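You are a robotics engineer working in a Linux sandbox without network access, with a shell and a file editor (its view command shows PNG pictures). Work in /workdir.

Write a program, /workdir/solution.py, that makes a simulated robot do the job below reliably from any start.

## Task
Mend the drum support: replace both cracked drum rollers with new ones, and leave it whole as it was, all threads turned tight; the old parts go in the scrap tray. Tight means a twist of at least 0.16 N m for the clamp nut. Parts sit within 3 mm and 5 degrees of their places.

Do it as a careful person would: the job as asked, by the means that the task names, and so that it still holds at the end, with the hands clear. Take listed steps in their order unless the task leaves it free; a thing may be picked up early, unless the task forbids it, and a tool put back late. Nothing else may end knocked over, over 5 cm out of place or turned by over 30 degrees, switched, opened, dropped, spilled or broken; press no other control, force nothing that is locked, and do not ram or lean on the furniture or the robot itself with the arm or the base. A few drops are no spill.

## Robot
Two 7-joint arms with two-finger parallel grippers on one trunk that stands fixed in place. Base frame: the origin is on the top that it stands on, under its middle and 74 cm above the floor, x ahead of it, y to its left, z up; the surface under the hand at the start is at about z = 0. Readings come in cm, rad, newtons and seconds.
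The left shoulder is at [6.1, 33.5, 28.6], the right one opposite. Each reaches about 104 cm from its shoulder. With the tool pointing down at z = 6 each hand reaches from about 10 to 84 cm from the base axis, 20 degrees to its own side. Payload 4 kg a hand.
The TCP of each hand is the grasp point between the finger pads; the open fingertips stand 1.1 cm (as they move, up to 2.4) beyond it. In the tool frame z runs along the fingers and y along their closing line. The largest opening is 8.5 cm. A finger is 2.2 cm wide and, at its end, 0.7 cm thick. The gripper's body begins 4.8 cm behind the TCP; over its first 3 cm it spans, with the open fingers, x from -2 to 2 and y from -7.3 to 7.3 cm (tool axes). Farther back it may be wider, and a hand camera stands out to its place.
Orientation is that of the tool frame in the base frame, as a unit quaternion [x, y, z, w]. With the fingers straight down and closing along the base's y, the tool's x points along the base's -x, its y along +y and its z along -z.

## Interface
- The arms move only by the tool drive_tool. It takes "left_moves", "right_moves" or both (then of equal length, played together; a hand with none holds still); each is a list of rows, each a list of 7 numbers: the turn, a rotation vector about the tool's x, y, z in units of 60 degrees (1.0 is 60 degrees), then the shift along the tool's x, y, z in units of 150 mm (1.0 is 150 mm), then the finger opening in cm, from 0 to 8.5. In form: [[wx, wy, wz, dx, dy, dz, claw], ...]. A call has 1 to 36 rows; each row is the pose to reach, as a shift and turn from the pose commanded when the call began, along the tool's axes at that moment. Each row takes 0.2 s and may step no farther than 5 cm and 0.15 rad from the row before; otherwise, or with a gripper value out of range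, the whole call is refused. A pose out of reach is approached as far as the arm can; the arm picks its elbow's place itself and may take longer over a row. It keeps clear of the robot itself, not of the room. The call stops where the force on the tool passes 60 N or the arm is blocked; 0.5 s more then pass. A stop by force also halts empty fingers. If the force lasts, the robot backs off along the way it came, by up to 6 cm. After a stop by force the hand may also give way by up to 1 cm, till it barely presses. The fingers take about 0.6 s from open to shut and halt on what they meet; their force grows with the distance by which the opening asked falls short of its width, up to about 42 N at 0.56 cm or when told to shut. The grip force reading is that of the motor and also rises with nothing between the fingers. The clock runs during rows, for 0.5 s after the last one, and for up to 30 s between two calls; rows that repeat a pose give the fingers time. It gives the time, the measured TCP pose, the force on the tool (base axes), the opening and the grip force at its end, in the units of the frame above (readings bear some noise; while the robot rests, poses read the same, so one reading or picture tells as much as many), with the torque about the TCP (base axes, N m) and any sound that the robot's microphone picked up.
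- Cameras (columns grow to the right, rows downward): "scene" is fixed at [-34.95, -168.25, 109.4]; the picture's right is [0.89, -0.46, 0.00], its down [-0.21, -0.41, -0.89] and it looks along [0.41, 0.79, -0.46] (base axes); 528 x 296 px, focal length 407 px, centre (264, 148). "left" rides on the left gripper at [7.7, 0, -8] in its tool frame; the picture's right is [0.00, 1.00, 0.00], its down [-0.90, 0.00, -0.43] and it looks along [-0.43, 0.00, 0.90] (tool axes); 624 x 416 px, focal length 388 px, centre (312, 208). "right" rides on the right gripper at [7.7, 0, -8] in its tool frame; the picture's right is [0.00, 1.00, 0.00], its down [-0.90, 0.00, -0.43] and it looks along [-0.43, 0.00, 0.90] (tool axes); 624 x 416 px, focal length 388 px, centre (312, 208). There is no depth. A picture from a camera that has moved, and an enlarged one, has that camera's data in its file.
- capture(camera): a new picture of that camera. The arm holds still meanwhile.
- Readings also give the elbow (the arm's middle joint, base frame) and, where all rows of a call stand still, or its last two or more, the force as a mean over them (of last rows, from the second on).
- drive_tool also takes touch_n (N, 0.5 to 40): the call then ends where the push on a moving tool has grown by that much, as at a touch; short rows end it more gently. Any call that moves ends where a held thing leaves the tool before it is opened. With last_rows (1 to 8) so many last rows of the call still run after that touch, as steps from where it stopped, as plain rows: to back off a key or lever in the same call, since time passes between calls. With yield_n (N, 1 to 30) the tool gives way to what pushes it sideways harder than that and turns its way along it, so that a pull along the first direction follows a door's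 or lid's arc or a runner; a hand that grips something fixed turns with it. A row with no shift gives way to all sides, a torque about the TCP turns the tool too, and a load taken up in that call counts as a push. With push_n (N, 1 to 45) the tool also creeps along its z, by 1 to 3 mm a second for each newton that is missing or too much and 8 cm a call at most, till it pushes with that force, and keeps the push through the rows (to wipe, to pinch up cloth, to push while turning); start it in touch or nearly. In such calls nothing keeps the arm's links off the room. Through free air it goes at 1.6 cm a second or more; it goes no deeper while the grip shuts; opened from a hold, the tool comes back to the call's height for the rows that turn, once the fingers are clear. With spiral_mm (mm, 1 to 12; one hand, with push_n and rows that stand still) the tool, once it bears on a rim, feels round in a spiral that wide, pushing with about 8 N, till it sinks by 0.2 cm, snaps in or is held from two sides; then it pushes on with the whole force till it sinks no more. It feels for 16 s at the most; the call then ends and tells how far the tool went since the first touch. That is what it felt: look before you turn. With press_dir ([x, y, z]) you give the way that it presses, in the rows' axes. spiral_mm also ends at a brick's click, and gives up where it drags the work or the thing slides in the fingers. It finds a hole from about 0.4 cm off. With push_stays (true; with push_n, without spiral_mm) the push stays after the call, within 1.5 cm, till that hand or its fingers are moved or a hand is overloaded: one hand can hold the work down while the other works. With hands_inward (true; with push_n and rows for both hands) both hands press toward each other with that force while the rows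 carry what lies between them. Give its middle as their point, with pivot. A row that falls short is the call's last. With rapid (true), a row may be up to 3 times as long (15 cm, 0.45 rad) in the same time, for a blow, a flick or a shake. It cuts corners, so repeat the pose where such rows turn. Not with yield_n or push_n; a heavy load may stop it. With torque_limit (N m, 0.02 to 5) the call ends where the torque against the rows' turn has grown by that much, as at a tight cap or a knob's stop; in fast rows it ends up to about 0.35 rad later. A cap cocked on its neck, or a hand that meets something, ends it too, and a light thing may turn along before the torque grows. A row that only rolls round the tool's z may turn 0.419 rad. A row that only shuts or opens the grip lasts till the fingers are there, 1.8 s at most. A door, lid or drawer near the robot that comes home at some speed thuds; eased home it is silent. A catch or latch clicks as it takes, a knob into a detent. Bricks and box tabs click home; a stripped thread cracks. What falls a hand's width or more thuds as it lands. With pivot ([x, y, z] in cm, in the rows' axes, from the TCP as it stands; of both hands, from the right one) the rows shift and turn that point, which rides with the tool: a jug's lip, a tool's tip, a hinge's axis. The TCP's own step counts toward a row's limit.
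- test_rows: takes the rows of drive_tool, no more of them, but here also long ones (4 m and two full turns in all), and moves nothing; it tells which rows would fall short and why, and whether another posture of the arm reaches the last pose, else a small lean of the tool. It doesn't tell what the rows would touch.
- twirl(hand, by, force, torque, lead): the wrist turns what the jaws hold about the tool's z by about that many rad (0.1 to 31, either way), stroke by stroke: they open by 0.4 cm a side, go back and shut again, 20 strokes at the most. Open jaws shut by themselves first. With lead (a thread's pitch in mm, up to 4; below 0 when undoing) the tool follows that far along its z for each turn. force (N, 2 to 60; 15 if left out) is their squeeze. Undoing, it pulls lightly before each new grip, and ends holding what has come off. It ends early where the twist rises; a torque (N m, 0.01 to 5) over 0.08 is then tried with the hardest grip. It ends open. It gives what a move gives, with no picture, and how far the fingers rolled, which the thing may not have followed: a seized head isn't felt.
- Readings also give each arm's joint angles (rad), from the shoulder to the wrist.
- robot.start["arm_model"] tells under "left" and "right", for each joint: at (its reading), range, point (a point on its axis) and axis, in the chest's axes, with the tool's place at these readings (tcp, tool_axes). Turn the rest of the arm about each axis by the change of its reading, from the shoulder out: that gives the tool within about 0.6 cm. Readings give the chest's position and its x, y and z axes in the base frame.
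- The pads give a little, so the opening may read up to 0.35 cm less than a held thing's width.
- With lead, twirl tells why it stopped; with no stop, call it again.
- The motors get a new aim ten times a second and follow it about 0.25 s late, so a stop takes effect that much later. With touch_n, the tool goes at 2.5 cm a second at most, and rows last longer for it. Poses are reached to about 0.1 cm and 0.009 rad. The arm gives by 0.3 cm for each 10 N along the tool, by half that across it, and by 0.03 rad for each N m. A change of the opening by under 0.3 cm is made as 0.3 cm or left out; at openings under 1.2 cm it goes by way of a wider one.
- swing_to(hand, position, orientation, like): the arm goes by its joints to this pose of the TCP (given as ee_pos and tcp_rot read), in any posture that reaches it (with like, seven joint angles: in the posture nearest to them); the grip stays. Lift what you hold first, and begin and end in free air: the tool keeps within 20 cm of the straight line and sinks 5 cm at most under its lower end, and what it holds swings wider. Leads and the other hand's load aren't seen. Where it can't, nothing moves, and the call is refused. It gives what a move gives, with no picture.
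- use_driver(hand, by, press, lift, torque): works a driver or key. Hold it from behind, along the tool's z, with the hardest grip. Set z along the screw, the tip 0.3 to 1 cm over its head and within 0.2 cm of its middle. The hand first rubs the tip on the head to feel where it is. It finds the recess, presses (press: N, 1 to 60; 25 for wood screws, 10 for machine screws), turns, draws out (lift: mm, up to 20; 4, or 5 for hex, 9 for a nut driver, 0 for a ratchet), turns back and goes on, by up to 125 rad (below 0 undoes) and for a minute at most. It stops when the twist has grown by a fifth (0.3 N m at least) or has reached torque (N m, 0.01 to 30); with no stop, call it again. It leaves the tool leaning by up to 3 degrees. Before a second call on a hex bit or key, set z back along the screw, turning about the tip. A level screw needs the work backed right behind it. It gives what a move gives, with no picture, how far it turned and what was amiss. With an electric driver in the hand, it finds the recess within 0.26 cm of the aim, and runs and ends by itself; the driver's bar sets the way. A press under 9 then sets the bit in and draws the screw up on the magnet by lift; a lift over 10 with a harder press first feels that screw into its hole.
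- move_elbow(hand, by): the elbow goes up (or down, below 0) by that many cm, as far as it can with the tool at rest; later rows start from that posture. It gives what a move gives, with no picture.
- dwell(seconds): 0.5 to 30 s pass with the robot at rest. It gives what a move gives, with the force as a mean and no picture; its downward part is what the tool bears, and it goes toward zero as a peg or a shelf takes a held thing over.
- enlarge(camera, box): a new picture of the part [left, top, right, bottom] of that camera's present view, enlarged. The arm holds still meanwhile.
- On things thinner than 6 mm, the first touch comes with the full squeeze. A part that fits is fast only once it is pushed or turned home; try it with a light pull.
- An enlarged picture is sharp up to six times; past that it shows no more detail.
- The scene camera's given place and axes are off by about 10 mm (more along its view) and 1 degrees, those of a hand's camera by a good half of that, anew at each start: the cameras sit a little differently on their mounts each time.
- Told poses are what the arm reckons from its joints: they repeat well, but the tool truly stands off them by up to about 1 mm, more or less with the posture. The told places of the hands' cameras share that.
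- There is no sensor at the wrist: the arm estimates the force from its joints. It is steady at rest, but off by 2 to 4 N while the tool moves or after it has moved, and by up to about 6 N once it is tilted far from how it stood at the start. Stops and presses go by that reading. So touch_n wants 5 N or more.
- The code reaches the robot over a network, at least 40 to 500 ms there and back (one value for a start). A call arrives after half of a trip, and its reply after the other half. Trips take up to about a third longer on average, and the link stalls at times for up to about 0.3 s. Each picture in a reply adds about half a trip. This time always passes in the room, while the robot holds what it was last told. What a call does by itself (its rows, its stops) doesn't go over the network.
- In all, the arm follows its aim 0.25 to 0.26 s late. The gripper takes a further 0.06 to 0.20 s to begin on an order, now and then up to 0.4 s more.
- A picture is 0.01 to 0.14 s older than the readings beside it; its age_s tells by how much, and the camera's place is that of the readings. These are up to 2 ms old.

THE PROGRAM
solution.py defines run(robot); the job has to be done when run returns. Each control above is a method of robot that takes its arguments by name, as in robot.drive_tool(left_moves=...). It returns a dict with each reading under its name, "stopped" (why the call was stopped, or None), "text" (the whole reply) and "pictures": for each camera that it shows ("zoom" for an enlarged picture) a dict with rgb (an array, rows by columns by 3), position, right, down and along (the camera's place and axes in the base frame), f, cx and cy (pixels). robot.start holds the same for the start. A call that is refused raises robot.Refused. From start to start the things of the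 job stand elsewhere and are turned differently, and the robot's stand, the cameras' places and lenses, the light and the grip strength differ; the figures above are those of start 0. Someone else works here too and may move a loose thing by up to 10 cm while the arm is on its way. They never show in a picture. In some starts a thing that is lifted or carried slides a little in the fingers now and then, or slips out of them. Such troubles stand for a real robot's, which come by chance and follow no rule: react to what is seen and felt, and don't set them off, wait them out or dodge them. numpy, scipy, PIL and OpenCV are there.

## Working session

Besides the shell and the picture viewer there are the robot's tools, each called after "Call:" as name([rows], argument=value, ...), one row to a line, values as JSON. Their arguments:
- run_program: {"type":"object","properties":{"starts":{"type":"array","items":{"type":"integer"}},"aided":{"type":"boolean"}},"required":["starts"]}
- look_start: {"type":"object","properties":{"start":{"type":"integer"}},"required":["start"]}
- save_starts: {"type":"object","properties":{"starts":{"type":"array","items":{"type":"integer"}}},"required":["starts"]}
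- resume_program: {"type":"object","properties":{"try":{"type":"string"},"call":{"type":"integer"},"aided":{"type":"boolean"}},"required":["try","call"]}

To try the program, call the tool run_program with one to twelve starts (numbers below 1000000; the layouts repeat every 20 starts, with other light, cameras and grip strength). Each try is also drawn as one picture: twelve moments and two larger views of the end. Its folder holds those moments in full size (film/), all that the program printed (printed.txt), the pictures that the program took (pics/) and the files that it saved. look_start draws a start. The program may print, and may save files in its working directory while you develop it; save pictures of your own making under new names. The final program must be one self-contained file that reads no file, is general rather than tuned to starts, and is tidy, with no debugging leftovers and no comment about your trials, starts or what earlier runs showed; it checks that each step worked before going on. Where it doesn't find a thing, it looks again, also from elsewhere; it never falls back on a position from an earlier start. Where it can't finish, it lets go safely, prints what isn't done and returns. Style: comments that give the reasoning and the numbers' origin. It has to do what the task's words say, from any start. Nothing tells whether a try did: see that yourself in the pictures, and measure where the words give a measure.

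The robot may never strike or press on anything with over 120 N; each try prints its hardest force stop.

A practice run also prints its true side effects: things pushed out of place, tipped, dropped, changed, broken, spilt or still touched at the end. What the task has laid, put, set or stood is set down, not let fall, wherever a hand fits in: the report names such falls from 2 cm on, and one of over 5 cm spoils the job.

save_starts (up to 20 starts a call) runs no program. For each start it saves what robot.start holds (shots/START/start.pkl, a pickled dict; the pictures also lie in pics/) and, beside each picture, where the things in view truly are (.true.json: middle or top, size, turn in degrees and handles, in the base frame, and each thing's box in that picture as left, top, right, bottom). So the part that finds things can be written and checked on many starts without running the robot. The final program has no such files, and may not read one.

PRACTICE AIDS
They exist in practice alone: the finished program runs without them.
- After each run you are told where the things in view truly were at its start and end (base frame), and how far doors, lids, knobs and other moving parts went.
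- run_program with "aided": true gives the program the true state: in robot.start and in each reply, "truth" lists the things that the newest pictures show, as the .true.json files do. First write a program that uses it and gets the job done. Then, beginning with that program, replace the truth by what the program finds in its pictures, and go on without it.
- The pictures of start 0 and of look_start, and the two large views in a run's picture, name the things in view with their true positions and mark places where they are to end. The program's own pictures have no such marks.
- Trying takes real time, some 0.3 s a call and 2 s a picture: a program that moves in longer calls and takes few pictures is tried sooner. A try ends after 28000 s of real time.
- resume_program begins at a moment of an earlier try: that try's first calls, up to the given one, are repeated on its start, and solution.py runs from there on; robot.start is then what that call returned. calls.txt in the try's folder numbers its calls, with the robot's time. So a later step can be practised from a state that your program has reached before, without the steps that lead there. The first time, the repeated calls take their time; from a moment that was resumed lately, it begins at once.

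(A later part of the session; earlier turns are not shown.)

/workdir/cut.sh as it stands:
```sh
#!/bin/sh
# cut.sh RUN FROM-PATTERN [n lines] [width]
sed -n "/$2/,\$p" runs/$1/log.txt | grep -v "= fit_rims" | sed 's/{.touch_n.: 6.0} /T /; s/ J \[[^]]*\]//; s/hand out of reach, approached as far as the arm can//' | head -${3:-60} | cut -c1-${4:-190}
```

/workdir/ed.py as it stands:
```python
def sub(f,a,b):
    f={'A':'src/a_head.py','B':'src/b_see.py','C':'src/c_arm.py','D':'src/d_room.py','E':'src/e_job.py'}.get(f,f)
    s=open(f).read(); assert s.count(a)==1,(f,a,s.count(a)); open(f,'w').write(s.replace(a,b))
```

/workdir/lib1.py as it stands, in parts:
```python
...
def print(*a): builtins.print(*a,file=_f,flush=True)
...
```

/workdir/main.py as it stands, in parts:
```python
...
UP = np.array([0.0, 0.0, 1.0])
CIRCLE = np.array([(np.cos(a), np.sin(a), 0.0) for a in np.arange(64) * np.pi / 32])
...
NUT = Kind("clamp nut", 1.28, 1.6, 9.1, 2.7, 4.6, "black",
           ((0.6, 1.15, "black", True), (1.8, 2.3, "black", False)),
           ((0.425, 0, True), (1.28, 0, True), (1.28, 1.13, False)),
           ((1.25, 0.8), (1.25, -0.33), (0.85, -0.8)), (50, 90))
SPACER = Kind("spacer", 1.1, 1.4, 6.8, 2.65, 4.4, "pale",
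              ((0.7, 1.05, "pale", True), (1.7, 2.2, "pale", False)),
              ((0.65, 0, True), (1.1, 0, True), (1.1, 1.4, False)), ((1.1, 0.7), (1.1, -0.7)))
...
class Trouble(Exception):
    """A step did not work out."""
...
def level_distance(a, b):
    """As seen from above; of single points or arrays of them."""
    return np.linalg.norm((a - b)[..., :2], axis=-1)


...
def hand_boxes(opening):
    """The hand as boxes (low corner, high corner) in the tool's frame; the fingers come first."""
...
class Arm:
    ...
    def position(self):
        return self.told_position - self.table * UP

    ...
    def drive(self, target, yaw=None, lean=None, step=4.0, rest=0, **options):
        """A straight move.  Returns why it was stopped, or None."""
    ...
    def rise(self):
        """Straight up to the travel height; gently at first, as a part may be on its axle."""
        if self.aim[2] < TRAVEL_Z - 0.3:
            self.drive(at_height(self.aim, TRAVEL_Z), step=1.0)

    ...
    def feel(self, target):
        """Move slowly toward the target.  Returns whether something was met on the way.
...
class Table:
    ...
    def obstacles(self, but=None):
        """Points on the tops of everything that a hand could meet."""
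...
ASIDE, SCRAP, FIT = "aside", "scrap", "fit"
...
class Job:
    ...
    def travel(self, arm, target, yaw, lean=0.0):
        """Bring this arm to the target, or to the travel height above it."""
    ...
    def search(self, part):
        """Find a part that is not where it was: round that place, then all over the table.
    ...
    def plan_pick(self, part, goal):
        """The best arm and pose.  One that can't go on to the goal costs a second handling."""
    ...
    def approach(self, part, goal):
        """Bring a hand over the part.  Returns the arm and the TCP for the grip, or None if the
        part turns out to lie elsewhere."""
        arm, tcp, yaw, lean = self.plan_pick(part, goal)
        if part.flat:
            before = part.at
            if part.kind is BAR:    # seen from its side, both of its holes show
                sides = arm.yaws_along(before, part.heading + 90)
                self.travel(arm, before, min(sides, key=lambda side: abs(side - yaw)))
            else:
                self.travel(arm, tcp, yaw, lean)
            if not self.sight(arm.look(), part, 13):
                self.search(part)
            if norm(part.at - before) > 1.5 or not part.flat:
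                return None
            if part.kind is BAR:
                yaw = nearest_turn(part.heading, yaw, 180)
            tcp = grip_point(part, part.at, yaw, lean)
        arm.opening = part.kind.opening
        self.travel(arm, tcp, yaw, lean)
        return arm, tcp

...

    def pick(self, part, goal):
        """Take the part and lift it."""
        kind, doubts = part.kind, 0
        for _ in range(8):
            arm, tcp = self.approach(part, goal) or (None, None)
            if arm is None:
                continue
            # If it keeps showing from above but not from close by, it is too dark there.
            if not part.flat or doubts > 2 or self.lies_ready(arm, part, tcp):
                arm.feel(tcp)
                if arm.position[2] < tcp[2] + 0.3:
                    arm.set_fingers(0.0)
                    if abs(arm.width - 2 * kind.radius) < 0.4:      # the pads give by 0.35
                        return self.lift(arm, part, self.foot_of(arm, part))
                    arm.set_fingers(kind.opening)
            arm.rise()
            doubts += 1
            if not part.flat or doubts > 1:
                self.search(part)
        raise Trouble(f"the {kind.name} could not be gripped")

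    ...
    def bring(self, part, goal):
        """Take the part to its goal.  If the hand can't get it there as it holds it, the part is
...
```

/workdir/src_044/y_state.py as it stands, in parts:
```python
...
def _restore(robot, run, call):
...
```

```bash
cd /workdir && cat src/c_arm.py src/d_room.py
```

```text
# ------------------------------------------------------------------------------------------ moving

class Arm:
    """One arm with its camera.  Yaw is kept unwrapped, since the last joint has end stops."""

    def __init__(self, robot, side):
        self.robot, self.side = robot, side
        self.sign = 1 if side == "left" else -1
        self.shoulder = SHOULDERS[int(side == "left")]
        self.mount = np.zeros(6)        # error of the camera's told place and axes
        self.table = 0.0                # the table's height as this arm reckons it
        self.studs = None               # the studs' tips as this arm reckons them
        self.wood = np.array([0.2, 0.42, 5.0])      # tone of the table, till a picture tells it
        self.part, self.hold = None, None           # what it holds; its middle in the tool's frame
        self.level = 0.0                            # the lean at which the held part is level
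        self.spin = 0.0                             # from the hand's yaw to that part's heading
        self.opening, self.lean = 8.5, 0.0
        self.reply = robot.start
        self.adopt_pose()

    @property
    def told_position(self):
        return np.array(self.reply[self.side + "_ee_pos"], float)

    @property
    def position(self):
        return self.told_position - self.table * UP

    @property
    def axes(self):
        return Rotation.from_quat(self.reply[self.side + "_tcp_rot"]).as_matrix()

    @property
    def width(self):
        return self.reply[self.side + "_width"]

    @property
    def joints(self):
        return self.reply[self.side + "_joint angles"]

    @property
    def twisted(self):
        """The arm picks its own posture.  With the upper arm rolled this far it can flip over
        on a later move, and the first joint then runs into its end stop."""
        return abs(self.joints[2]) > 1.1

    @property
    def flipped(self):
        return self.twisted and self.joints[1] < 0

    @property
    def toppling(self):
        """Whether it took the part upside down, and so can only lay it on its side."""
        return self.level > 135

    def yaw_at(self, point, turn):
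        """The yaw with the last joint `turn` away from one end stop; 170 is mid range."""
        return heading_of(point - self.shoulder) + self.sign * turn

    def yaws_along(self, point, heading):
        """The two yaws along this line, as near as can be to the middle of the joint's range."""
        return [nearest_turn(heading + end, self.yaw_at(point, 170)) for end in (0, 180)]

    def turn_at(self, point, yaw):
        return self.sign * (yaw - self.yaw_at(point, 0)) % 360

    def adopt_pose(self):
        """Take the measured pose as the commanded one, as the robot does after a stop."""
        self.aim, self.aim_axes = self.position, self.axes
        roll = np.degrees(self.joints[6])
        self.yaw = nearest_turn(heading_of(self.axes[:, 1]) - 90, self.yaw_at(self.aim, 170 - roll))

    def strain(self, tcp, yaw=0.0, lean=0.0):
        """0 in mid reach and 1 at its ends, on the way between this pose and the travel height."""
        wrists = [at_height(tcp, z) - WRIST * tool_axes(yaw, lean)[:, 2]
                  for z in (tcp[2], max(tcp[2], TRAVEL_Z))]
        return max(abs(2 * norm(w - self.shoulder) - sum(REACH)) for w in wrists) / np.ptp(REACH)

    def load_boxes(self):
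        if self.part is None:
            return []
        kind = self.part.kind
        length = BAR_LENGTH if kind is BAR else 2 * kind.radius
        half = np.array([length / 2, kind.radius, kind.height / 2])
        return [(self.hold - half, self.hold + half)]

    def look(self, at=None, radius=0.0):
        """A picture; with `at`, enlarged (four times at most) to this radius about that point."""
        if at is not None:
            ray = camera_rays((at - self.position) @ self.axes, self.mount)
            half = PICTURE / 2 * np.clip(FOCAL * radius / ray[2] / (PICTURE[1] / 2), 0.25, 1)
            middle = np.clip(PICTURE / 2 + FOCAL * ray[:2] / ray[2], half, PICTURE - half)
            box = [int(round(edge)) for edge in (*(middle - half), *(middle + half))]
            if half[1] < 0.4 * PICTURE[1]:
                return View(self, self.robot.enlarge(camera=self.side, box=box)["pictures"]["zoom"])
        return View(self, self.robot.capture(camera=self.side)["pictures"][self.side])

    def drive(self, target, yaw=None, lean=None, step=4.0, rest=0, **options):
        """A straight move.  Returns why it was stopped, or None."""
        yaw, lean = self.yaw if yaw is None else yaw, self.lean if lean is None else lean
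        start, angles = self.aim, np.array([self.yaw, self.lean])
        turn = np.array([yaw, lean]) - angles
        askew = Rotation.from_matrix(self.aim_axes @ tool_axes(*angles).T).as_rotvec()
        sweep = norm(turn) + np.degrees(norm(askew))        # a row may turn by 8.6 degrees
        count = 1 + int(max(norm(target - start) / step, sweep / 8))
        poses = []
        for t in [*np.arange(1, count + 1) / count, *[1.0] * rest]:
            still_askew = Rotation.from_rotvec((1 - t) * askew).as_matrix()
            poses.append((start + t * (target - start),
                          still_askew @ tool_axes(*(angles + t * turn))))
        most = 20 if norm(turn) > 160 else 36       # rows in a call, which turns under half a turn
        stopped = None
        while poses and not stopped:
            stopped, poses = self.play(poses[:most], **options), poses[most:]
        self.yaw, self.lean = yaw, lean
        if stopped or "push_n" in options or not self.arrived():
            self.adopt_pose()
        return stopped

    def play(self, poses, **options):
        """One call through these (position, axes).  Returns why it was stopped, or None."""
        rows = [[*Rotation.from_matrix(self.aim_axes.T @ axes).as_rotvec() / np.radians(60),
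                 *self.aim_axes.T @ (point - self.aim) / 15, self.opening] for point, axes in poses]
        moves = {self.side + "_moves": np.array(rows).tolist()}
        self.reply = self.robot.drive_tool(**moves, **options)
        self.aim, self.aim_axes = poses[-1]
        # The pads give by up to 0.35; a narrower reading means that the part is gone.
        if self.part and self.width < 2 * self.part.kind.radius - 0.6:
            name, self.part = self.part.kind.name, None
            self.adopt_pose()
            raise Slipped(f"the {name} slipped out of the fingers")
        return self.reply["stopped"]

    def arrived(self):
        """Whether the tool stands where it was sent, within twice the arm's usual error."""
        askew = Rotation.from_matrix(self.axes @ self.aim_axes.T).magnitude()
        return norm(self.position - self.aim) < 0.25 and askew < 0.02

    def go(self, target, yaw=None, lean=None):
        """A move through free air, checked.  Falling short isn't told as a stop."""
        yaw, lean = self.yaw if yaw is None else yaw, self.lean if lean is None else lean
        for _ in range(3):
            stopped = self.drive(target, yaw, lean)
            if not stopped and norm(self.position - target) < 0.25 and abs(self.yaw - yaw) < 1.5:
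                return
        raise Stuck(f"the {self.side} hand did not get to {np.round(target, 1)}")

    def rise(self):
        """Straight up to the travel height; gently at first, as a part may be on its axle."""
        if self.aim[2] < TRAVEL_Z - 0.3:
            self.drive(at_height(self.aim, TRAVEL_Z), step=1.0)

    def raise_elbow(self):
        self.reply = self.robot.move_elbow(hand=self.side, by=30)
        if not self.arrived():
            self.adopt_pose()

    def untwist(self):
        """With the upper arm upright, the first and the third joint can turn against each other
        while the hand stays where it is."""
        plain = list(self.joints)
        plain[0], plain[2] = -self.sign * np.radians(heading_of(self.aim - self.shoulder)), 0.0
        with suppress(self.robot.Refused):
            self.reply = self.robot.swing_to(
                hand=self.side, position=self.told_position.tolist(),
                orientation=self.reply[self.side + "_tcp_rot"], like=plain)
            self.adopt_pose()

    def feel(self, target):
        """Move slowly toward the target.  Returns whether something was met on the way.
        The force reading wanders, so a touch counts only when it comes again at the same place."""
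        yaw, last = self.yaw, None
        for _ in range(8):
            if not self.drive(target, yaw, step=0.35, touch_n=TOUCH):
                return False
            if last is not None and abs(self.position[2] - last) < 0.12:
                break
            last = self.position[2]
        return True

    def set_fingers(self, opening):
        self.opening = min(opening, 8.5)
        self.drive(self.aim, rest=2)

    def release(self):
        """Open just enough to be clear of the part: 0.7 a side, less what the pads gave."""
        self.part = None
        self.set_fingers(self.width + 1.4)

    def twirl(self, **options):
        """Returns why the turning stopped, or an empty text."""
        self.reply = self.robot.twirl(hand=self.side, **options)
        self.opening = min(self.width, 8.5)
        self.adopt_pose()
        return self.reply["stopped"] or ""


# --------------------------------------------------------------------------------------- the table

@dataclass(eq=False)
class Part:
    kind: Kind
    axle: int           # where it belongs: 0 right, 1 left, None for the bar
    at: np.ndarray      # middle of its foot, were it level
    fitted: bool        # whether it is on the support
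    heading: float = 0.0    # of the bar's left end, or of the axis of a part that lies on its side
    tilt: float = 0.0       # how far its top is tipped that way
    suspect: bool = False   # whether it may be wrong side up

    @property
    def flat(self):
        """Whether it lies flat on the table."""
        return not self.tilt and self.at[2] < 1


def disc(middle, radius):
    points = level_grid(middle, radius, 0.4)
    return points[np.linalg.norm(points - middle, axis=-1) <= radius + 0.1]


def block(middle, heading, length, width, rim=None):
    """Points on a level rectangle; with `rim`, only on a border of that width."""
    along, across = np.meshgrid(np.linspace(-0.5, 0.5, int(length / 0.4) + 1) * length,
                                np.linspace(-0.5, 0.5, int(width / 0.4) + 1) * width)
    keep = np.minimum(length / 2 - abs(along), width / 2 - abs(across)) <= (rim or width)
    return (middle + along[keep][:, None] * level_vector(heading)
            + across[keep][:, None] * level_vector(heading + 90))


class Table:
    """What stands on the table, mapped in the support's frame."""
    STEP = 0.5

    def __init__(self, studs):
        self.origin = at_height(np.mean(studs, 0), 0)
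        self.n = level_vector(nearest_turn(heading_of(studs[1] - studs[0]) + 90,
                                           heading_of(self.origin), 180))
        self.u = np.cross(UP, self.n)
        self.us, self.ns = np.meshgrid(np.arange(-60, 70, self.STEP),
                                       np.arange(-45, 40, self.STEP), indexing="ij")
        self.cells = self.point(self.us[..., None], self.ns[..., None])
        self.bare = np.zeros(self.us.shape, bool)
        self.leaflet = np.zeros(self.us.shape)      # its height over each cell
        self.tray, self.tray_heading = None, 0.0
        self.parts = []

    def point(self, u, n, z=0.0):
        return self.origin + u * self.u + n * self.n + z * UP

    def place(self, point):
        return (point - self.origin) @ self.u, (point - self.origin) @ self.n

    def cell(self, point):
        u, n = self.place(point)
        index = np.round([(u - self.us[0, 0]) / self.STEP, (n - self.ns[0, 0]) / self.STEP])
        return tuple(np.clip(index.astype(int).T, 0, np.array(self.us.shape) - 1).T)

    def within(self, polygon):
        corners = np.array(self.cell(np.array([self.point(*corner) for corner in polygon])))
        mask = np.zeros(self.us.shape, np.uint8)
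        return cv2.fillConvexPoly(mask, corners[::-1].T.astype(np.int32), 1) > 0

    def in_tray(self, point):
        offset = point - self.tray
        return all(abs(offset @ level_vector(self.tray_heading + turn)) < size / 2 - 1.5
                   for turn, size in zip((0, 90), TRAY_SIZE))

    def taken(self, part, point):
        """Whether that point is known to hold the part's twin, or another loose part."""
        return any(level_distance(point, other.at) < 1.6 * min(part.kind.radius, other.kind.radius)
                   for other in self.parts
                   if other is not part and (other.kind is part.kind or not other.fitted))

    def floor(self, part, middle):
        """The height of what the part would lie on, with its middle here."""
        points = self.obstacles(but=part)
        under = (level_distance(points, middle) < 0.4) & (points[:, 2] < middle[2] + 0.4)
        return points[under, 2].max(initial=TRAY_FLOOR if self.in_tray(middle) else 0.0)

    def map_out(self, views):
        """A cell is bare if any view shows wood there.  Behind the support, a large patch that
        is never wood and mostly paper is the leaflet, which rises from its front edge."""
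        wood, pale = (np.any([v.shows(self.cells) & v.colour(name, self.cells) for v in views], 0)
                      for name in ("wood", "pale"))
        support = np.any([self.within(outline) for outline in (PLATE, *BATTENS)], 0)
        self.bare = ndimage.binary_closing(wood & ~support)
        paper = ndimage.binary_opening(pale & ~wood & (self.ns > 11), iterations=2)
        labels, count = ndimage.label(paper)
        self.leaflet[:] = 0
        for label in range(1, count + 1):
            outline = np.argwhere(labels == label)[:, ::-1].astype(np.int32)
            if len(outline) * self.STEP ** 2 > 40:
                hull = np.zeros(paper.shape, np.uint8)
                cv2.fillConvexPoly(hull, cv2.convexHull(outline), 1)
                slope = hull * (np.cumsum(hull, 1) + 1) * self.STEP * LEAFLET_SLOPE
                self.leaflet = np.maximum(self.leaflet, np.minimum(slope, LEAFLET_Z))

    def obstacles(self, but=None):
        """Points on the tops of everything that a hand could meet."""
        raised = self.leaflet > 0
        things = [self.cells[raised] + self.leaflet[raised][:, None] * UP,
                  self.cells[self.within(PLATE)] + PLATE_Z * UP,
                  *(self.cells[self.within(batten)] + (PLATE_Z - 0.3) * UP for batten in BATTENS),
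                  disc(self.point(0, PULLEY_N, PULLEY_Z), PULLEY_RADIUS),
                  *(disc(self.point(u, 0, z), 0.6) for u in AXLE_U for z in np.arange(3, 11.5)),
                  block(at_height(self.tray, TRAY_SIZE[2]), self.tray_heading, *TRAY_SIZE[:2],
                        rim=0.45),
                  *(disc(at_height(shoulder, z), 5.0)[::3]
                    for shoulder in SHOULDERS for z in np.arange(2, 44, 3))]
        for part in self.parts:
            if part is not but:
                top = part.at + part.kind.height * UP
                things.append(block(top, part.heading, BAR_LENGTH, 2 * BAR.radius)
                              if part.kind is BAR else disc(top, part.kind.radius))
        return np.concatenate(things)

    def free_spot(self, part, wish, strain):
        """The bare spot nearest to the wish, among those where `strain(spot)` is low."""
        free = self.bare.copy()
        free[self.cell(self.obstacles(but=part))] = False
        for shoulder in SHOULDERS:      # the robot keeps its hands 12 cm from the columns
            free &= level_distance(self.cells, shoulder) > 12
        room = ndimage.distance_transform_edt(np.pad(free, 1))[1:-1, 1:-1] * self.STEP
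        if part.kind is BAR:        # it is laid down parallel to u
            room = ndimage.minimum_filter1d(room, int(BAR_LENGTH / self.STEP), 0)
        # Room for the open fingers, and to spare if the table has it; in front of the support,
        # or else beside it.
        for spare, most_strain, most_n in ((4.5, 0.8, 0), (2.5, 0.8, 0), (1.5, 0.95, 7)):
            spots = self.cells[(room > part.kind.opening / 2 + spare) & (self.ns < most_n)][::3]
            for spot in spots[np.argsort(np.linalg.norm(spots - wish, axis=1))]:
                if strain(spot) < most_strain:
                    return spot
        raise Trouble(f"there is no free spot for the {part.kind.name}")


def clearance(points, tcp, yaw, lean, opening):
    """How near the hand in this pose comes to any of the points."""
    local = ((points - tcp) @ tool_axes(yaw, lean))[:, None]
    low, high = hand_boxes(opening).transpose(1, 0, 2)
    outside = np.maximum(np.maximum(low - local, local - high), 0)
    return float(np.sqrt((outside ** 2).sum(-1).min(initial=100.0)))
```

```bash
cd /workdir && cat src/y_state.py src/z_dev.py mkx.sh; cat x6.py 2>/dev/null | head -40; cat x7.py | head -50; python sv.py 052_start97 "[85,86]" 2 620
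```

```text
# ======================= development only: rebuild a job from a run's log
def _restore(robot, run, call):
    import re, glob, pickle
    d = glob.glob(f'/workdir/runs/{run}')[0]
    L = open(d + '/log.txt').read().split('\n'); P = pickle.load(open(d + '/log.pkl', 'rb'))
    job = Job(robot)
    for l in L:
        m = re.match(r'\s*CAL (\w+) (\[.*?\]) (\[\[.*?\]\]) table (\S+)', l)
        if m:
            arm = job.arms[m.group(1) == 'left']
            arm.mount, arm.studs, arm.table = np.array(eval(m.group(2))), np.array(eval(m.group(3))), float(m.group(4))
            arm.wood = [v for v in P['views'] if v['side'] == arm.side][-1]['wood']
            arm.adopt_pose(); arm.opening = min(arm.width, 8.5)
    t = job.table = Table(job.arms[1].studs); t.bare, t.leaflet = P['map']
    m = re.search(r'SURVEY new roller0@(\[.*?\]) new roller1@(\[.*?\]) tray (\[.*?\]) (\S+)', '\n'.join(L))
    t.tray, t.tray_heading = np.array(eval(m.group(3))), float(m.group(4))
    t.parts = [Part(k, a, t.point(u, 0, k.seat), True) for k in (NUT, SPACER, OLD_ROLLER) for a, u in enumerate(AXLE_U)]
    t.parts.append(Part(BAR, None, t.point(0, 0, BAR.seat), True, heading_of(t.u)))
    t.parts += [Part(NEW_ROLLER, a, np.array(eval(m.group(a + 1))), False) for a in (0, 1)]
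    cur = None; done = 0
    for l in L:
        m = re.match(r'\s*#(\d+)', l)
        if m and int(m.group(1)) > call: break
        m = re.match(r'> bring  ([a-z ]+?)(\d|None)@', l)
        if m: cur = next(p for p in t.parts if p.kind.name == m.group(1) and p.axle == eval(m.group(2))); done += 1
        m = re.search(r'= set_down  \w+ (\[.*?\]) (\S+).*-> True', l)
        if m: cur.at, cur.heading, cur.fitted = np.array(eval(m.group(1))), float(m.group(2)), False
    job.working = min(job.arms, key=lambda a: a.position[2])
    return job, done


# ======================= development tracing (not part of the final program)
import pickle as _pk, functools as _ft, traceback as _tb, time as _tm
_F=open('log.txt','w'); _V=[]; _depth=[0]; _N=[0]; _T={}
def _s(x):
    if isinstance(x,np.ndarray): return str(np.round(x,2).tolist()) if x.size<13 else f'<{x.shape}>'
    if isinstance(x,(float,np.floating)): return f'{x:.2f}'
    if isinstance(x,Kind): return x.name
    if isinstance(x,Part): return f'{x.kind.name}{x.axle}@{_s(x.at)}'
    if isinstance(x,Arm): return x.side
    if isinstance(x,View): return f'V{x.idx}'
    if isinstance(x,(tuple,list)): return '('+','.join(_s(y) for y in x[:6])+')'
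    if isinstance(x,(Job,Table)) or callable(x): return ''
    return str(x)
def _log(*a): _F.write(' '*_depth[0]+' '.join(str(x) for x in a)+'\n'); _F.flush()
class _Proxy:
    def __init__(s,r): s._r=r; s.start=r.start; s.Refused=r.Refused
    def __getattr__(s,n):
        f=getattr(s._r,n)
        def g(**k):
            try: r=f(**k)
            except s._r.Refused as e: _log('REFUSED',n,e); raise
            _N[0]+=1
            if n in('capture','enlarge'):
                _T['t']=r.get('truth')
            else:
                h=k.get('hand') or ('left' if 'left_moves' in k else 'right')
                ex=[l[:230] for l in r['text'].split('\n') if not l.startswith(('left_','right_','chest','clock')) and 'allow a turn' not in l]
                ex=['TOUCH' if 'changed by as much as was asked' in l else l for l in ex]
                o={a:b for a,b in k.items() if not a.endswith('moves') and a!='hand'}
                if h+'_ee_pos' in r: _log(f'#{_N[0]}',n[:5],h[0],o or '','t',r['clock'],'p',r[h+'_ee_pos'],'F',r[h+'_force'],'w',r[h+'_width'],'J',np.round(r[h+'_joint angles'],1).tolist(),ex or '')
                else: _log(f'#{_N[0]}',n,ex)
            return r
        return g
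_vi=View.__init__
def _vinit(s,arm,pic):
    _vi(s,arm,pic); s.idx=len(_V)
    _V.append(dict(side=arm.side,tcp=s.tcp,w=arm.width,mount=arm.mount.copy(),table=arm.table,wood=arm.wood.copy(),load=s.load,truth=_T.get('t'),call=_N[0],
        pic={**{k:v for k,v in pic.items() if k!='rgb'},'png':cv2.imencode('.png',np.ascontiguousarray(pic['rgb']))[1]}))
    tr=[f"{t['name'].replace('drum ','').replace('axle ','').replace('clamp ','')}{t['centre']}t{t.get('tilt')}" for t in (_T.get('t') or []) if 'centre' in t and norm((np.array(t['centre'])-s.tcp)[:2])<4.5]
    _log(f'#{_N[0]} V{s.idx}',*(tr if s.tcp[2]<16 else []))
View.__init__=_vinit
_vc=View.colour
def _vcol(s,name,pts):
    r=_vc(s,name,pts)
    if name=='brass':
        c=s.sample(s.rgb,pts); _log('BRASS',round(float(r.mean()),2),np.round(np.median(c,0)),'yellower',np.round(np.percentile(np.log((c[:,1]+4)/(c[:,2]+4))-s.arm.wood[1],[10,50,90]),2))
    return r
View.colour=_vcol
def _wrap(f,name,pre=True):
    @_ft.wraps(f)
    def g(*a,**k):
        if pre: _log('>',name,*[_s(x) for x in a])
        _depth[0]+=1
        try: r=f(*a,**k)
        except Exception as e: _depth[0]-=1; _log('<',name,'RAISED',repr(e),'' if isinstance(e,Trouble) else _tb.format_exc()); raise
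        _depth[0]-=1
        if not pre and not (name=='fit_rims' and len(a)>3 and a[3]==0.6): _log('=',name,*[_s(x) for x in a[:4] if not isinstance(x,tuple)],'->',_s(r))
        if name=='calibrate': _log('CAL',a[1].side,np.round(a[1].mount,3).tolist(),_s(a[1].studs),'table',_s(a[1].table))
        if name=='search': p=a[1]; _log('FOUND',_s(p),'fitted',p.fitted,'tilt',_s(p.tilt),'head',_s(p.heading),'TRUE',*[f"{t['centre']}t{t.get('tilt')}y{t.get('yaw')}" for t in (_T.get('t') or []) if 'centre' in t and t['name'].split()[-1]==p.kind.name.split()[-1] and norm((np.array(t['centre'])-p.at)[:2])<5])
        if name=='check_face': p=a[2]; _log('FACE',_s(p),'suspect',p.suspect,'tilt',p.tilt,'head',_s(p.heading))
        if name=='survey': _log('SURVEY',*[_s(p) for p in a[0].table.parts[-2:]],'tray',_s(a[0].table.tray),a[0].table.tray_heading); _T['map']=(a[0].table.bare.copy(),a[0].table.leaflet.copy())
        return r
    return g
for _n in ('calibrate','survey','find_support','search','pick','unscrew','set_aside','scrap','fit','bring','withdraw','leave_washer','park','look_over','check_face'):
    if hasattr(Job,_n): setattr(Job,_n,_wrap(getattr(Job,_n),_n))
for _n in ('plan_pick','sight','hole_in_hand','set_down','shows_seated','slip_over','tighten','lies_ready','scrapped','make_out'):
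    if hasattr(Job,_n): setattr(Job,_n,_wrap(getattr(Job,_n),_n,False))
for _n in ('fit_rims','find_slab','find_studs','fit_outline'): globals()[_n]=_wrap(globals()[_n],_n,False)
_run=run
def run(robot):
    try: _run(_Proxy(robot))
    except Exception: _log(_tb.format_exc()); print(_tb.format_exc()[-600:])
    finally: _pk.dump(dict(views=_V,map=_T.get('map')),open('log.pkl','wb'))
#!/bin/sh
# experiment build: main + state restore + given experiment (defines run) + tracing
cd /workdir; cat src/[a-e]_*.py > main.py; cat main.py src/y_state.py $1 src/z_dev.py > solution.py; python -m py_compile solution.py
def run(robot):
    job, done = _restore(robot, '049_start89', 9999)
    t = job.table
    for p in t.parts:
        if p.kind is not OLD_ROLLER:
            p.fitted, p.at = True, job.seat(job.arms[1], p)
    nut = next(p for p in t.parts if p.kind is NUT and p.axle == 1)
    job.working = job.arms[1]; nut.at = np.array([37.0, 5.0, 0.0]); nut.fitted = False
    job.search(nut)
    job.bring(nut, FIT)
    job.look_over()
def run(robot):
    job, done = _restore(robot, '049_start89', 9999)
    t = job.table
    for p in t.parts:
        if p.kind is not OLD_ROLLER:
            p.fitted, p.at = True, job.seat(job.arms[1], p)
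    nut = next(p for p in t.parts if p.kind is NUT and p.axle == 1)
    job.working = job.arms[1]; nut.at = np.array([37.0, 5.0, 0.0]); nut.fitted = False
    job.search(nut)
    job.bring(nut, FIT)
    for axle in (1, 0):
        arm = job.arms[axle]; stud = arm.studs[axle]; arm.opening = 4.6
        job.travel(arm, stud, arm.yaw_at(stud, 170))
        arm.feel(at_height(stud, NUT.seat + NUT.grip + 0.1)); arm.set_fingers(0.0); arm.set_fingers(0.0)
        out = []
        for k in range(9):
            if k: arm.drive(arm.aim, arm.yaw - 0.6 * k, rest=3)
            m = arm.reply[arm.side + '_moment'][2]
            t = min((t for t in robot.capture(camera=arm.side)['truth'] if 'nut' in t['name']), key=lambda t: level_distance(np.array(t['centre']), stud))
            out.append((round(heading_of(arm.axes[:, 1]), 1), m, t['yaw']))
        print(arm.side, '(hand yaw, twist, true nut yaw)', out)
        arm.release(); arm.rise()
```

View /workdir/v/a.png

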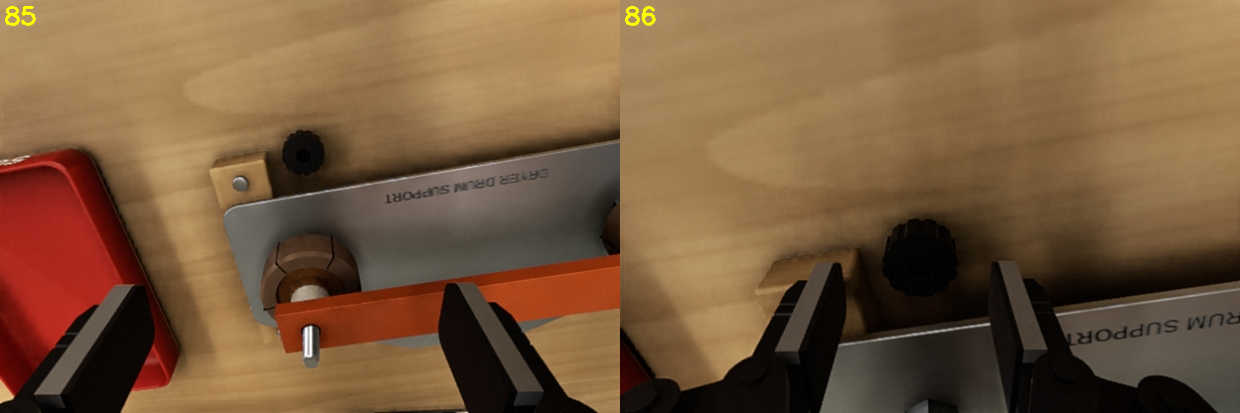

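```bash
cd /workdir && cat > e1.py <<'EOF'
from ed import *
sub('E', '''    def pick(self, part, goal):
        """Take the part and lift it."""
''', '''    def drag_clear(self, part):
        """Pull a small part 3 cm out of a corner that leaves no room for the fingers.  Shut, they
        press on its top, where their rubber holds better than the table does."""
        points = self.table.obstacles(but=part)
        points = points[points[:, 2] > part.at[2] + 0.2]

        def room(shift):
            return level_distance(points, part.at + shift).min()

        if part.fitted or part.tilt % 180 or room(0) > part.kind.opening:
            return
        arm, _, yaw, _ = self.plan_pick(part, ASIDE)
        on_top = part.at + (part.kind.height + hand_boxes(0)[0, 1, 2]) * UP
        arm.opening = 0.0
        self.travel(arm, on_top, yaw)
        if arm.feel(on_top - 0.8 * UP) and arm.position[2] < on_top[2] + 0.45:
            arm.drive(arm.aim + max(3 * CIRCLE, key=room), step=0.2, push_n=8)
        arm.rise()
        self.search(part)

    def pick(self, part, goal):
        """Take the part and lift it."""
''')
sub('E', '''                self.search(part)
        raise Trouble(f"the {kind.name} could not be gripped")
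''', '''                self.search(part)
            if doubts % 2 == 0 and kind in (NUT, SPACER):
                self.drag_clear(part)
        raise Trouble(f"the {kind.name} could not be gripped")
''')
EOF
python e1.py && sed -i "s/'look_over','check_face')/'look_over','check_face','drag_clear')/" src/z_dev.py && cat > x8.py <<'EOF'
def run(robot):
    job, done = _restore(robot, '052_start97', 224)
    t = job.table
    nut = next(p for p in t.parts if p.kind is NUT and p.axle == 0)
    job.working = job.arms[0]; nut.at = np.array([48.43, -4.18, 0.0]); nut.fitted = False; nut.suspect = True
    job.bring(nut, ASIDE)
    print('done', nut.at, nut.suspect)
EOF
./mkx.sh x8.py; grep -n "^ *22[2-6]" runs/052_start97/calls.txt | cut -c1-150
```

```text
222:222 661.2 s capture
223:223 663.5 s drive_tool
224:224 663.6 s capture
225:225 681.0 s drive_tool
226:226 684.4 s drive_tool
```

Call:
resume_program(try="052_start97", call=224, aided=true)

```text
start 97: the program ran to its end; ended at 969 s after 118 calls; force stops 0; side effects: none; picture: runs/053_start97/film.png
truly, at the start (base frame, cm): tie bar middle [55.0, 5.0, 8.6], turned -90.0 degrees; drum roller middle [67.3, 26.8, 1.5], turned -132.0 degrees; axle spacer middle [55.0, 15.0, 7.5], turned -90.0 degrees; drum roller middle [53.8, 48.6, 1.5], turned -66.0 degrees; axle spacer middle [55.0, -5.0, 7.5], turned -90.0 degrees; clamp nut middle [55.0, 15.0, 9.9], turned -90.0 degrees; clamp nut middle [55.0, -5.0, 9.9], turned -90.0 degrees; cracked drum roller middle [55.0, 15.0, 5.3], turned -90.0 degrees; cracked drum roller middle [55.0, -5.0, 5.3], turned -90.0 degrees; scrap top [55.0, -24.0, 0.4], turned -90.0 degrees; scrap tray middle [55.0, -24.0, 1.5], turned -90.0 degrees
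truly, at the end (base frame, cm): tie bar middle [55.0, 5.0, 8.6], turned -90.0 degrees; drum roller middle [67.3, 26.8, 1.5], turned -132.0 degrees; drum roller middle [53.8, 48.6, 1.5], turned -66.0 degrees; clamp nut middle [39.4, -15.4, 0.8], turned 10.0 degrees; cracked drum roller middle [55.0, 15.0, 5.3], turned -90.0 degrees; cracked drum roller middle [55.0, -5.0, 5.3], turned -90.0 degrees; scrap top [55.0, -24.0, 0.4], turned -90.0 degrees; scrap tray middle [55.0, -24.0, 1.5], turned -90.0 degrees; leaflet middle [83.6, -6.8, 13.3], turned -97.0 degrees
done [ 39.41548155 -15.31001505   0.        ] False
```

```bash
cd /workdir && ./cut.sh 053_start97 "> drag_clear" 200 190 | grep -v "fit_outline\|V[0-9]*$" | head -70
```

```text
  > drag_clear  clamp nut0@[48.32, -4.25, 0.37]
  = plan_pick  clamp nut0@[48.32, -4.25, 0.37] aside -> (left,[49.09, -3.61, 2.78],40.00,32)
  > park  right
   #30 drive r  t 736.1 p [33.74, -41.61, 37.04] F [-0.2, -1.8, 1.7] w 8.51 
   #31 drive r  t 738.0 p [29.1, -49.76, 37.98] F [0.6, -0.8, 1.5] w 8.51 
  #32 drive l  t 741.8 p [49.15, -3.68, 15.96] F [-0.4, 0.2, 1.1] w 4.61 
  #33 drive l T t 747.8 p [49.09, -3.68, 7.68] F [0.0, -0.5, 0.9] w 4.61 ['TOUCH']
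  #34 drive l T t 749.0 p [49.1, -3.66, 7.65] F [-1.1, -0.7, 2.8] w 4.61 ['TOUCH']
  #35 drive l  t 751.4 p [49.2, -3.62, 15.94] F [-0.4, -0.5, -1.2] w 4.61 
  > search  clamp nut0@[48.32, -4.25, 0.37]
    > park  left
     #36 drive l  t 755.9 p [28.7, 49.22, 38.33] F [0.1, 0.1, 0.1] w 4.61 
     #37 drive l  t 756.9 p [28.98, 49.6, 38.01] F [-0.1, -0.7, 0.7] w 4.61 
    #38 drive r  t 760.6 p [38.64, -6.2, 34.21] F [0.1, -1.0, -0.2] w 8.51 
    #39 drive r  t 762.2 p [38.35, -5.81, 33.92] F [0.5, -1.0, 0.7] w 8.51 
    #41 drive r  t 764.4 p [41.17, 3.04, 33.98] F [-1.4, -0.2, 1.6] w 8.51 
    #43 drive r  t 766.8 p [49.99, 5.73, 33.92] F [-1.6, -0.3, 0.9] w 8.51 
    #45 drive r  t 769.2 p [57.31, 0.11, 33.84] F [-0.6, -1.3, 0.2] w 8.51 
    #46 drive r  t 770.0 p [57.34, -0.09, 34.07] F [-0.7, -0.5, 0.0] w 8.51 
    #48 drive r  t 772.4 p [56.87, -9.28, 34.11] F [0.5, -0.9, 1.3] w 8.51 
    #50 drive r  t 774.8 p [49.08, -14.22, 34.04] F [0.3, -0.9, 0.8] w 8.51 
   = make_out  clamp nut0@[48.32, -4.25, 0.37] [48.32, -4.25, 0.37] -> ([48.35, -4.19, 0.7],0,0)
  FOUND clamp nut0@[48.35, -4.19, 0.0] fitted False tilt 0 head 0 TRUE [48.3, -4.2, 0.8]t0y17.0
  = plan_pick  clamp nut0@[48.35, -4.19, 0.0] aside -> (right,[48.35, -4.19, 2.7],-10.25,0)
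  #52 drive r  t 794.4 p [48.67, -8.43, 23.49] F [0.3, -1.0, 0.6] w 8.51 
  #53 drive r  t 797.8 p [48.32, -4.27, 16.0] F [-0.6, -1.3, 1.7] w 8.51 
  = sight  V16 clamp nut0@[48.26, -4.14, 0.0] 13 -> True
  #55 drive r  t 799.2 p [48.28, -4.18, 16.03] F [-0.5, -0.4, 1.4] w 4.61 
  #56 drive r T t 807.3 p [48.31, -4.22, 4.13] F [0.3, 0.4, 2.0] w 4.61 ['TOUCH']
  #57 drive r T t 808.5 p [48.32, -4.18, 4.13] F [-0.4, 0.1, 1.7] w 4.61 ['TOUCH']
  #58 drive r  t 811.5 p [48.25, -4.4, 16.03] F [0.3, -0.8, -0.5] w 4.61 
  > search  clamp nut0@[48.26, -4.14, 0.0]
    #59 drive r  t 814.1 p [38.46, -6.14, 33.93] F [0.2, -1.1, 0.6] w 8.51 
    #60 drive r  t 814.9 p [38.35, -5.78, 34.01] F [0.1, -1.3, -0.1] w 8.51 
    #62 drive r  t 817.8 p [41.14, 2.97, 34.05] F [-1.3, -1.1, 0.1] w 8.51 
    #64 drive r  t 820.3 p [49.92, 5.71, 34.13] F [-1.0, -0.8, 1.3] w 8.51 
    #66 drive r  t 822.8 p [57.33, 0.01, 34.0] F [0.1, 0.2, 1.1] w 8.51 
    #68 drive r  t 825.2 p [56.87, -9.22, 34.0] F [-0.3, -0.4, 1.5] w 8.51 
    #70 drive r  t 827.6 p [49.03, -14.13, 34.05] F [-0.8, 0.9, 1.5] w 8.51 
   = make_out  clamp nut0@[48.26, -4.14, 0.0] [48.26, -4.14, 0.0] -> ([48.35, -4.12, 0.7],0,0)
  FOUND clamp nut0@[48.35, -4.12, 0.0] fitted False tilt 0 head 0 TRUE [48.3, -4.2, 0.8]t0y17.0
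  > drag_clear  clamp nut0@[48.35, -4.12, 0.0]
   = plan_pick  clamp nut0@[48.35, -4.12, 0.0] aside -> (right,[48.35, -4.12, 2.7],-10.18,0)
   #72 drive r  t 844.8 p [48.59, -8.22, 23.4] F [-0.6, -1.3, 0.6] w 0.0 
   #73 drive r  t 848.2 p [48.32, -4.09, 16.08] F [1.0, -0.7, 1.0] w 0.0 
   #74 drive r T t 856.2 p [48.24, -4.01, 3.98] F [-0.7, -0.6, 1.0] w 0.0 ['TOUCH']
   #75 drive r T t 857.4 p [48.27, -4.01, 3.98] F [-0.8, -0.9, 1.3] w 0.0 ['TOUCH']
   #76 drive r {'push_n': 8} t 861.0 p [46.29, -2.2, 4.0] F [1.5, -2.7, 8.5] w 0.0 
   #77 drive r  t 864.2 p [46.06, -2.11, 15.53] F [0.4, -0.8, -0.6] w 0.0 
   > search  clamp nut0@[48.35, -4.12, 0.0]
     #78 drive r  t 865.5 p [46.08, -2.14, 16.03] F [-0.8, -1.4, 0.2] w 8.51 
     #79 drive r  t 867.9 p [38.62, -5.85, 34.06] F [-0.2, -0.3, 0.5] w 8.51 
     #81 drive r  t 870.8 p [41.4, 2.94, 34.02] F [-0.6, -0.1, 1.6] w 8.51 
     #83 drive r  t 873.2 p [50.1, 5.78, 33.96] F [-0.7, -1.7, 0.7] w 8.51 
     #85 drive r  t 875.9 p [54.99, -1.53, 34.05] F [-1.1, 0.5, 0.8] w 8.51 
     #87 drive r  t 878.2 p [57.08, -9.13, 33.99] F [-1.1, -0.7, 0.0] w 8.51 
     #89 drive r  t 880.8 p [49.25, -14.1, 34.01] F [0.3, -0.5, 0.4] w 8.51 
    = make_out  clamp nut0@[48.35, -4.12, 0.0] [48.35, -4.12, 0.0] -> ([46.13, -2.3, 0.7],0,0)
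   FOUND clamp nut0@[46.13, -2.3, 0.0] fitted False tilt 0 head 0 TRUE [46.1, -2.4, 0.8]t0y17.0
  = plan_pick  clamp nut0@[46.13, -2.3, 0.0] aside -> (right,[46.13, -2.3, 2.7],-17.07,0)
  #91 drive r  t 900.6 p [47.45, -7.04, 23.08] F [-1.6, -0.1, 1.4] w 8.51 
  #92 drive r  t 903.8 p [46.15, -2.31, 15.97] F [0.1, -1.4, 0.7] w 8.51 
  #93 V29 nut[46.1, -2.4, 0.8]t0
  = sight  V29 clamp nut0@[46.12, -2.27, 0.0] 13 -> True
  #94 drive r  t 905.3 p [46.1, -2.32, 16.08] F [0.7, -0.5, 0.5] w 4.61 
  #95 drive r T t 913.1 p [46.12, -2.25, 3.68] F [0.0, 0.3, 0.3] w 4.61 
  #96 drive r T t 914.3 p [46.01, -2.27, 2.71] F [0.5, -0.7, 2.2] w 4.61 
  #97 drive r  t 915.9 p [46.11, -2.25, 2.7] F [-0.6, -0.4, 0.2] w 2.56 
  #98 drive r  t 919.3 p [46.13, -2.26, 16.07] F [0.2, -1.5, 0.0] w 2.53 
 > set_aside  right clamp nut0@[46.12, -2.27, 0.0] aside
```

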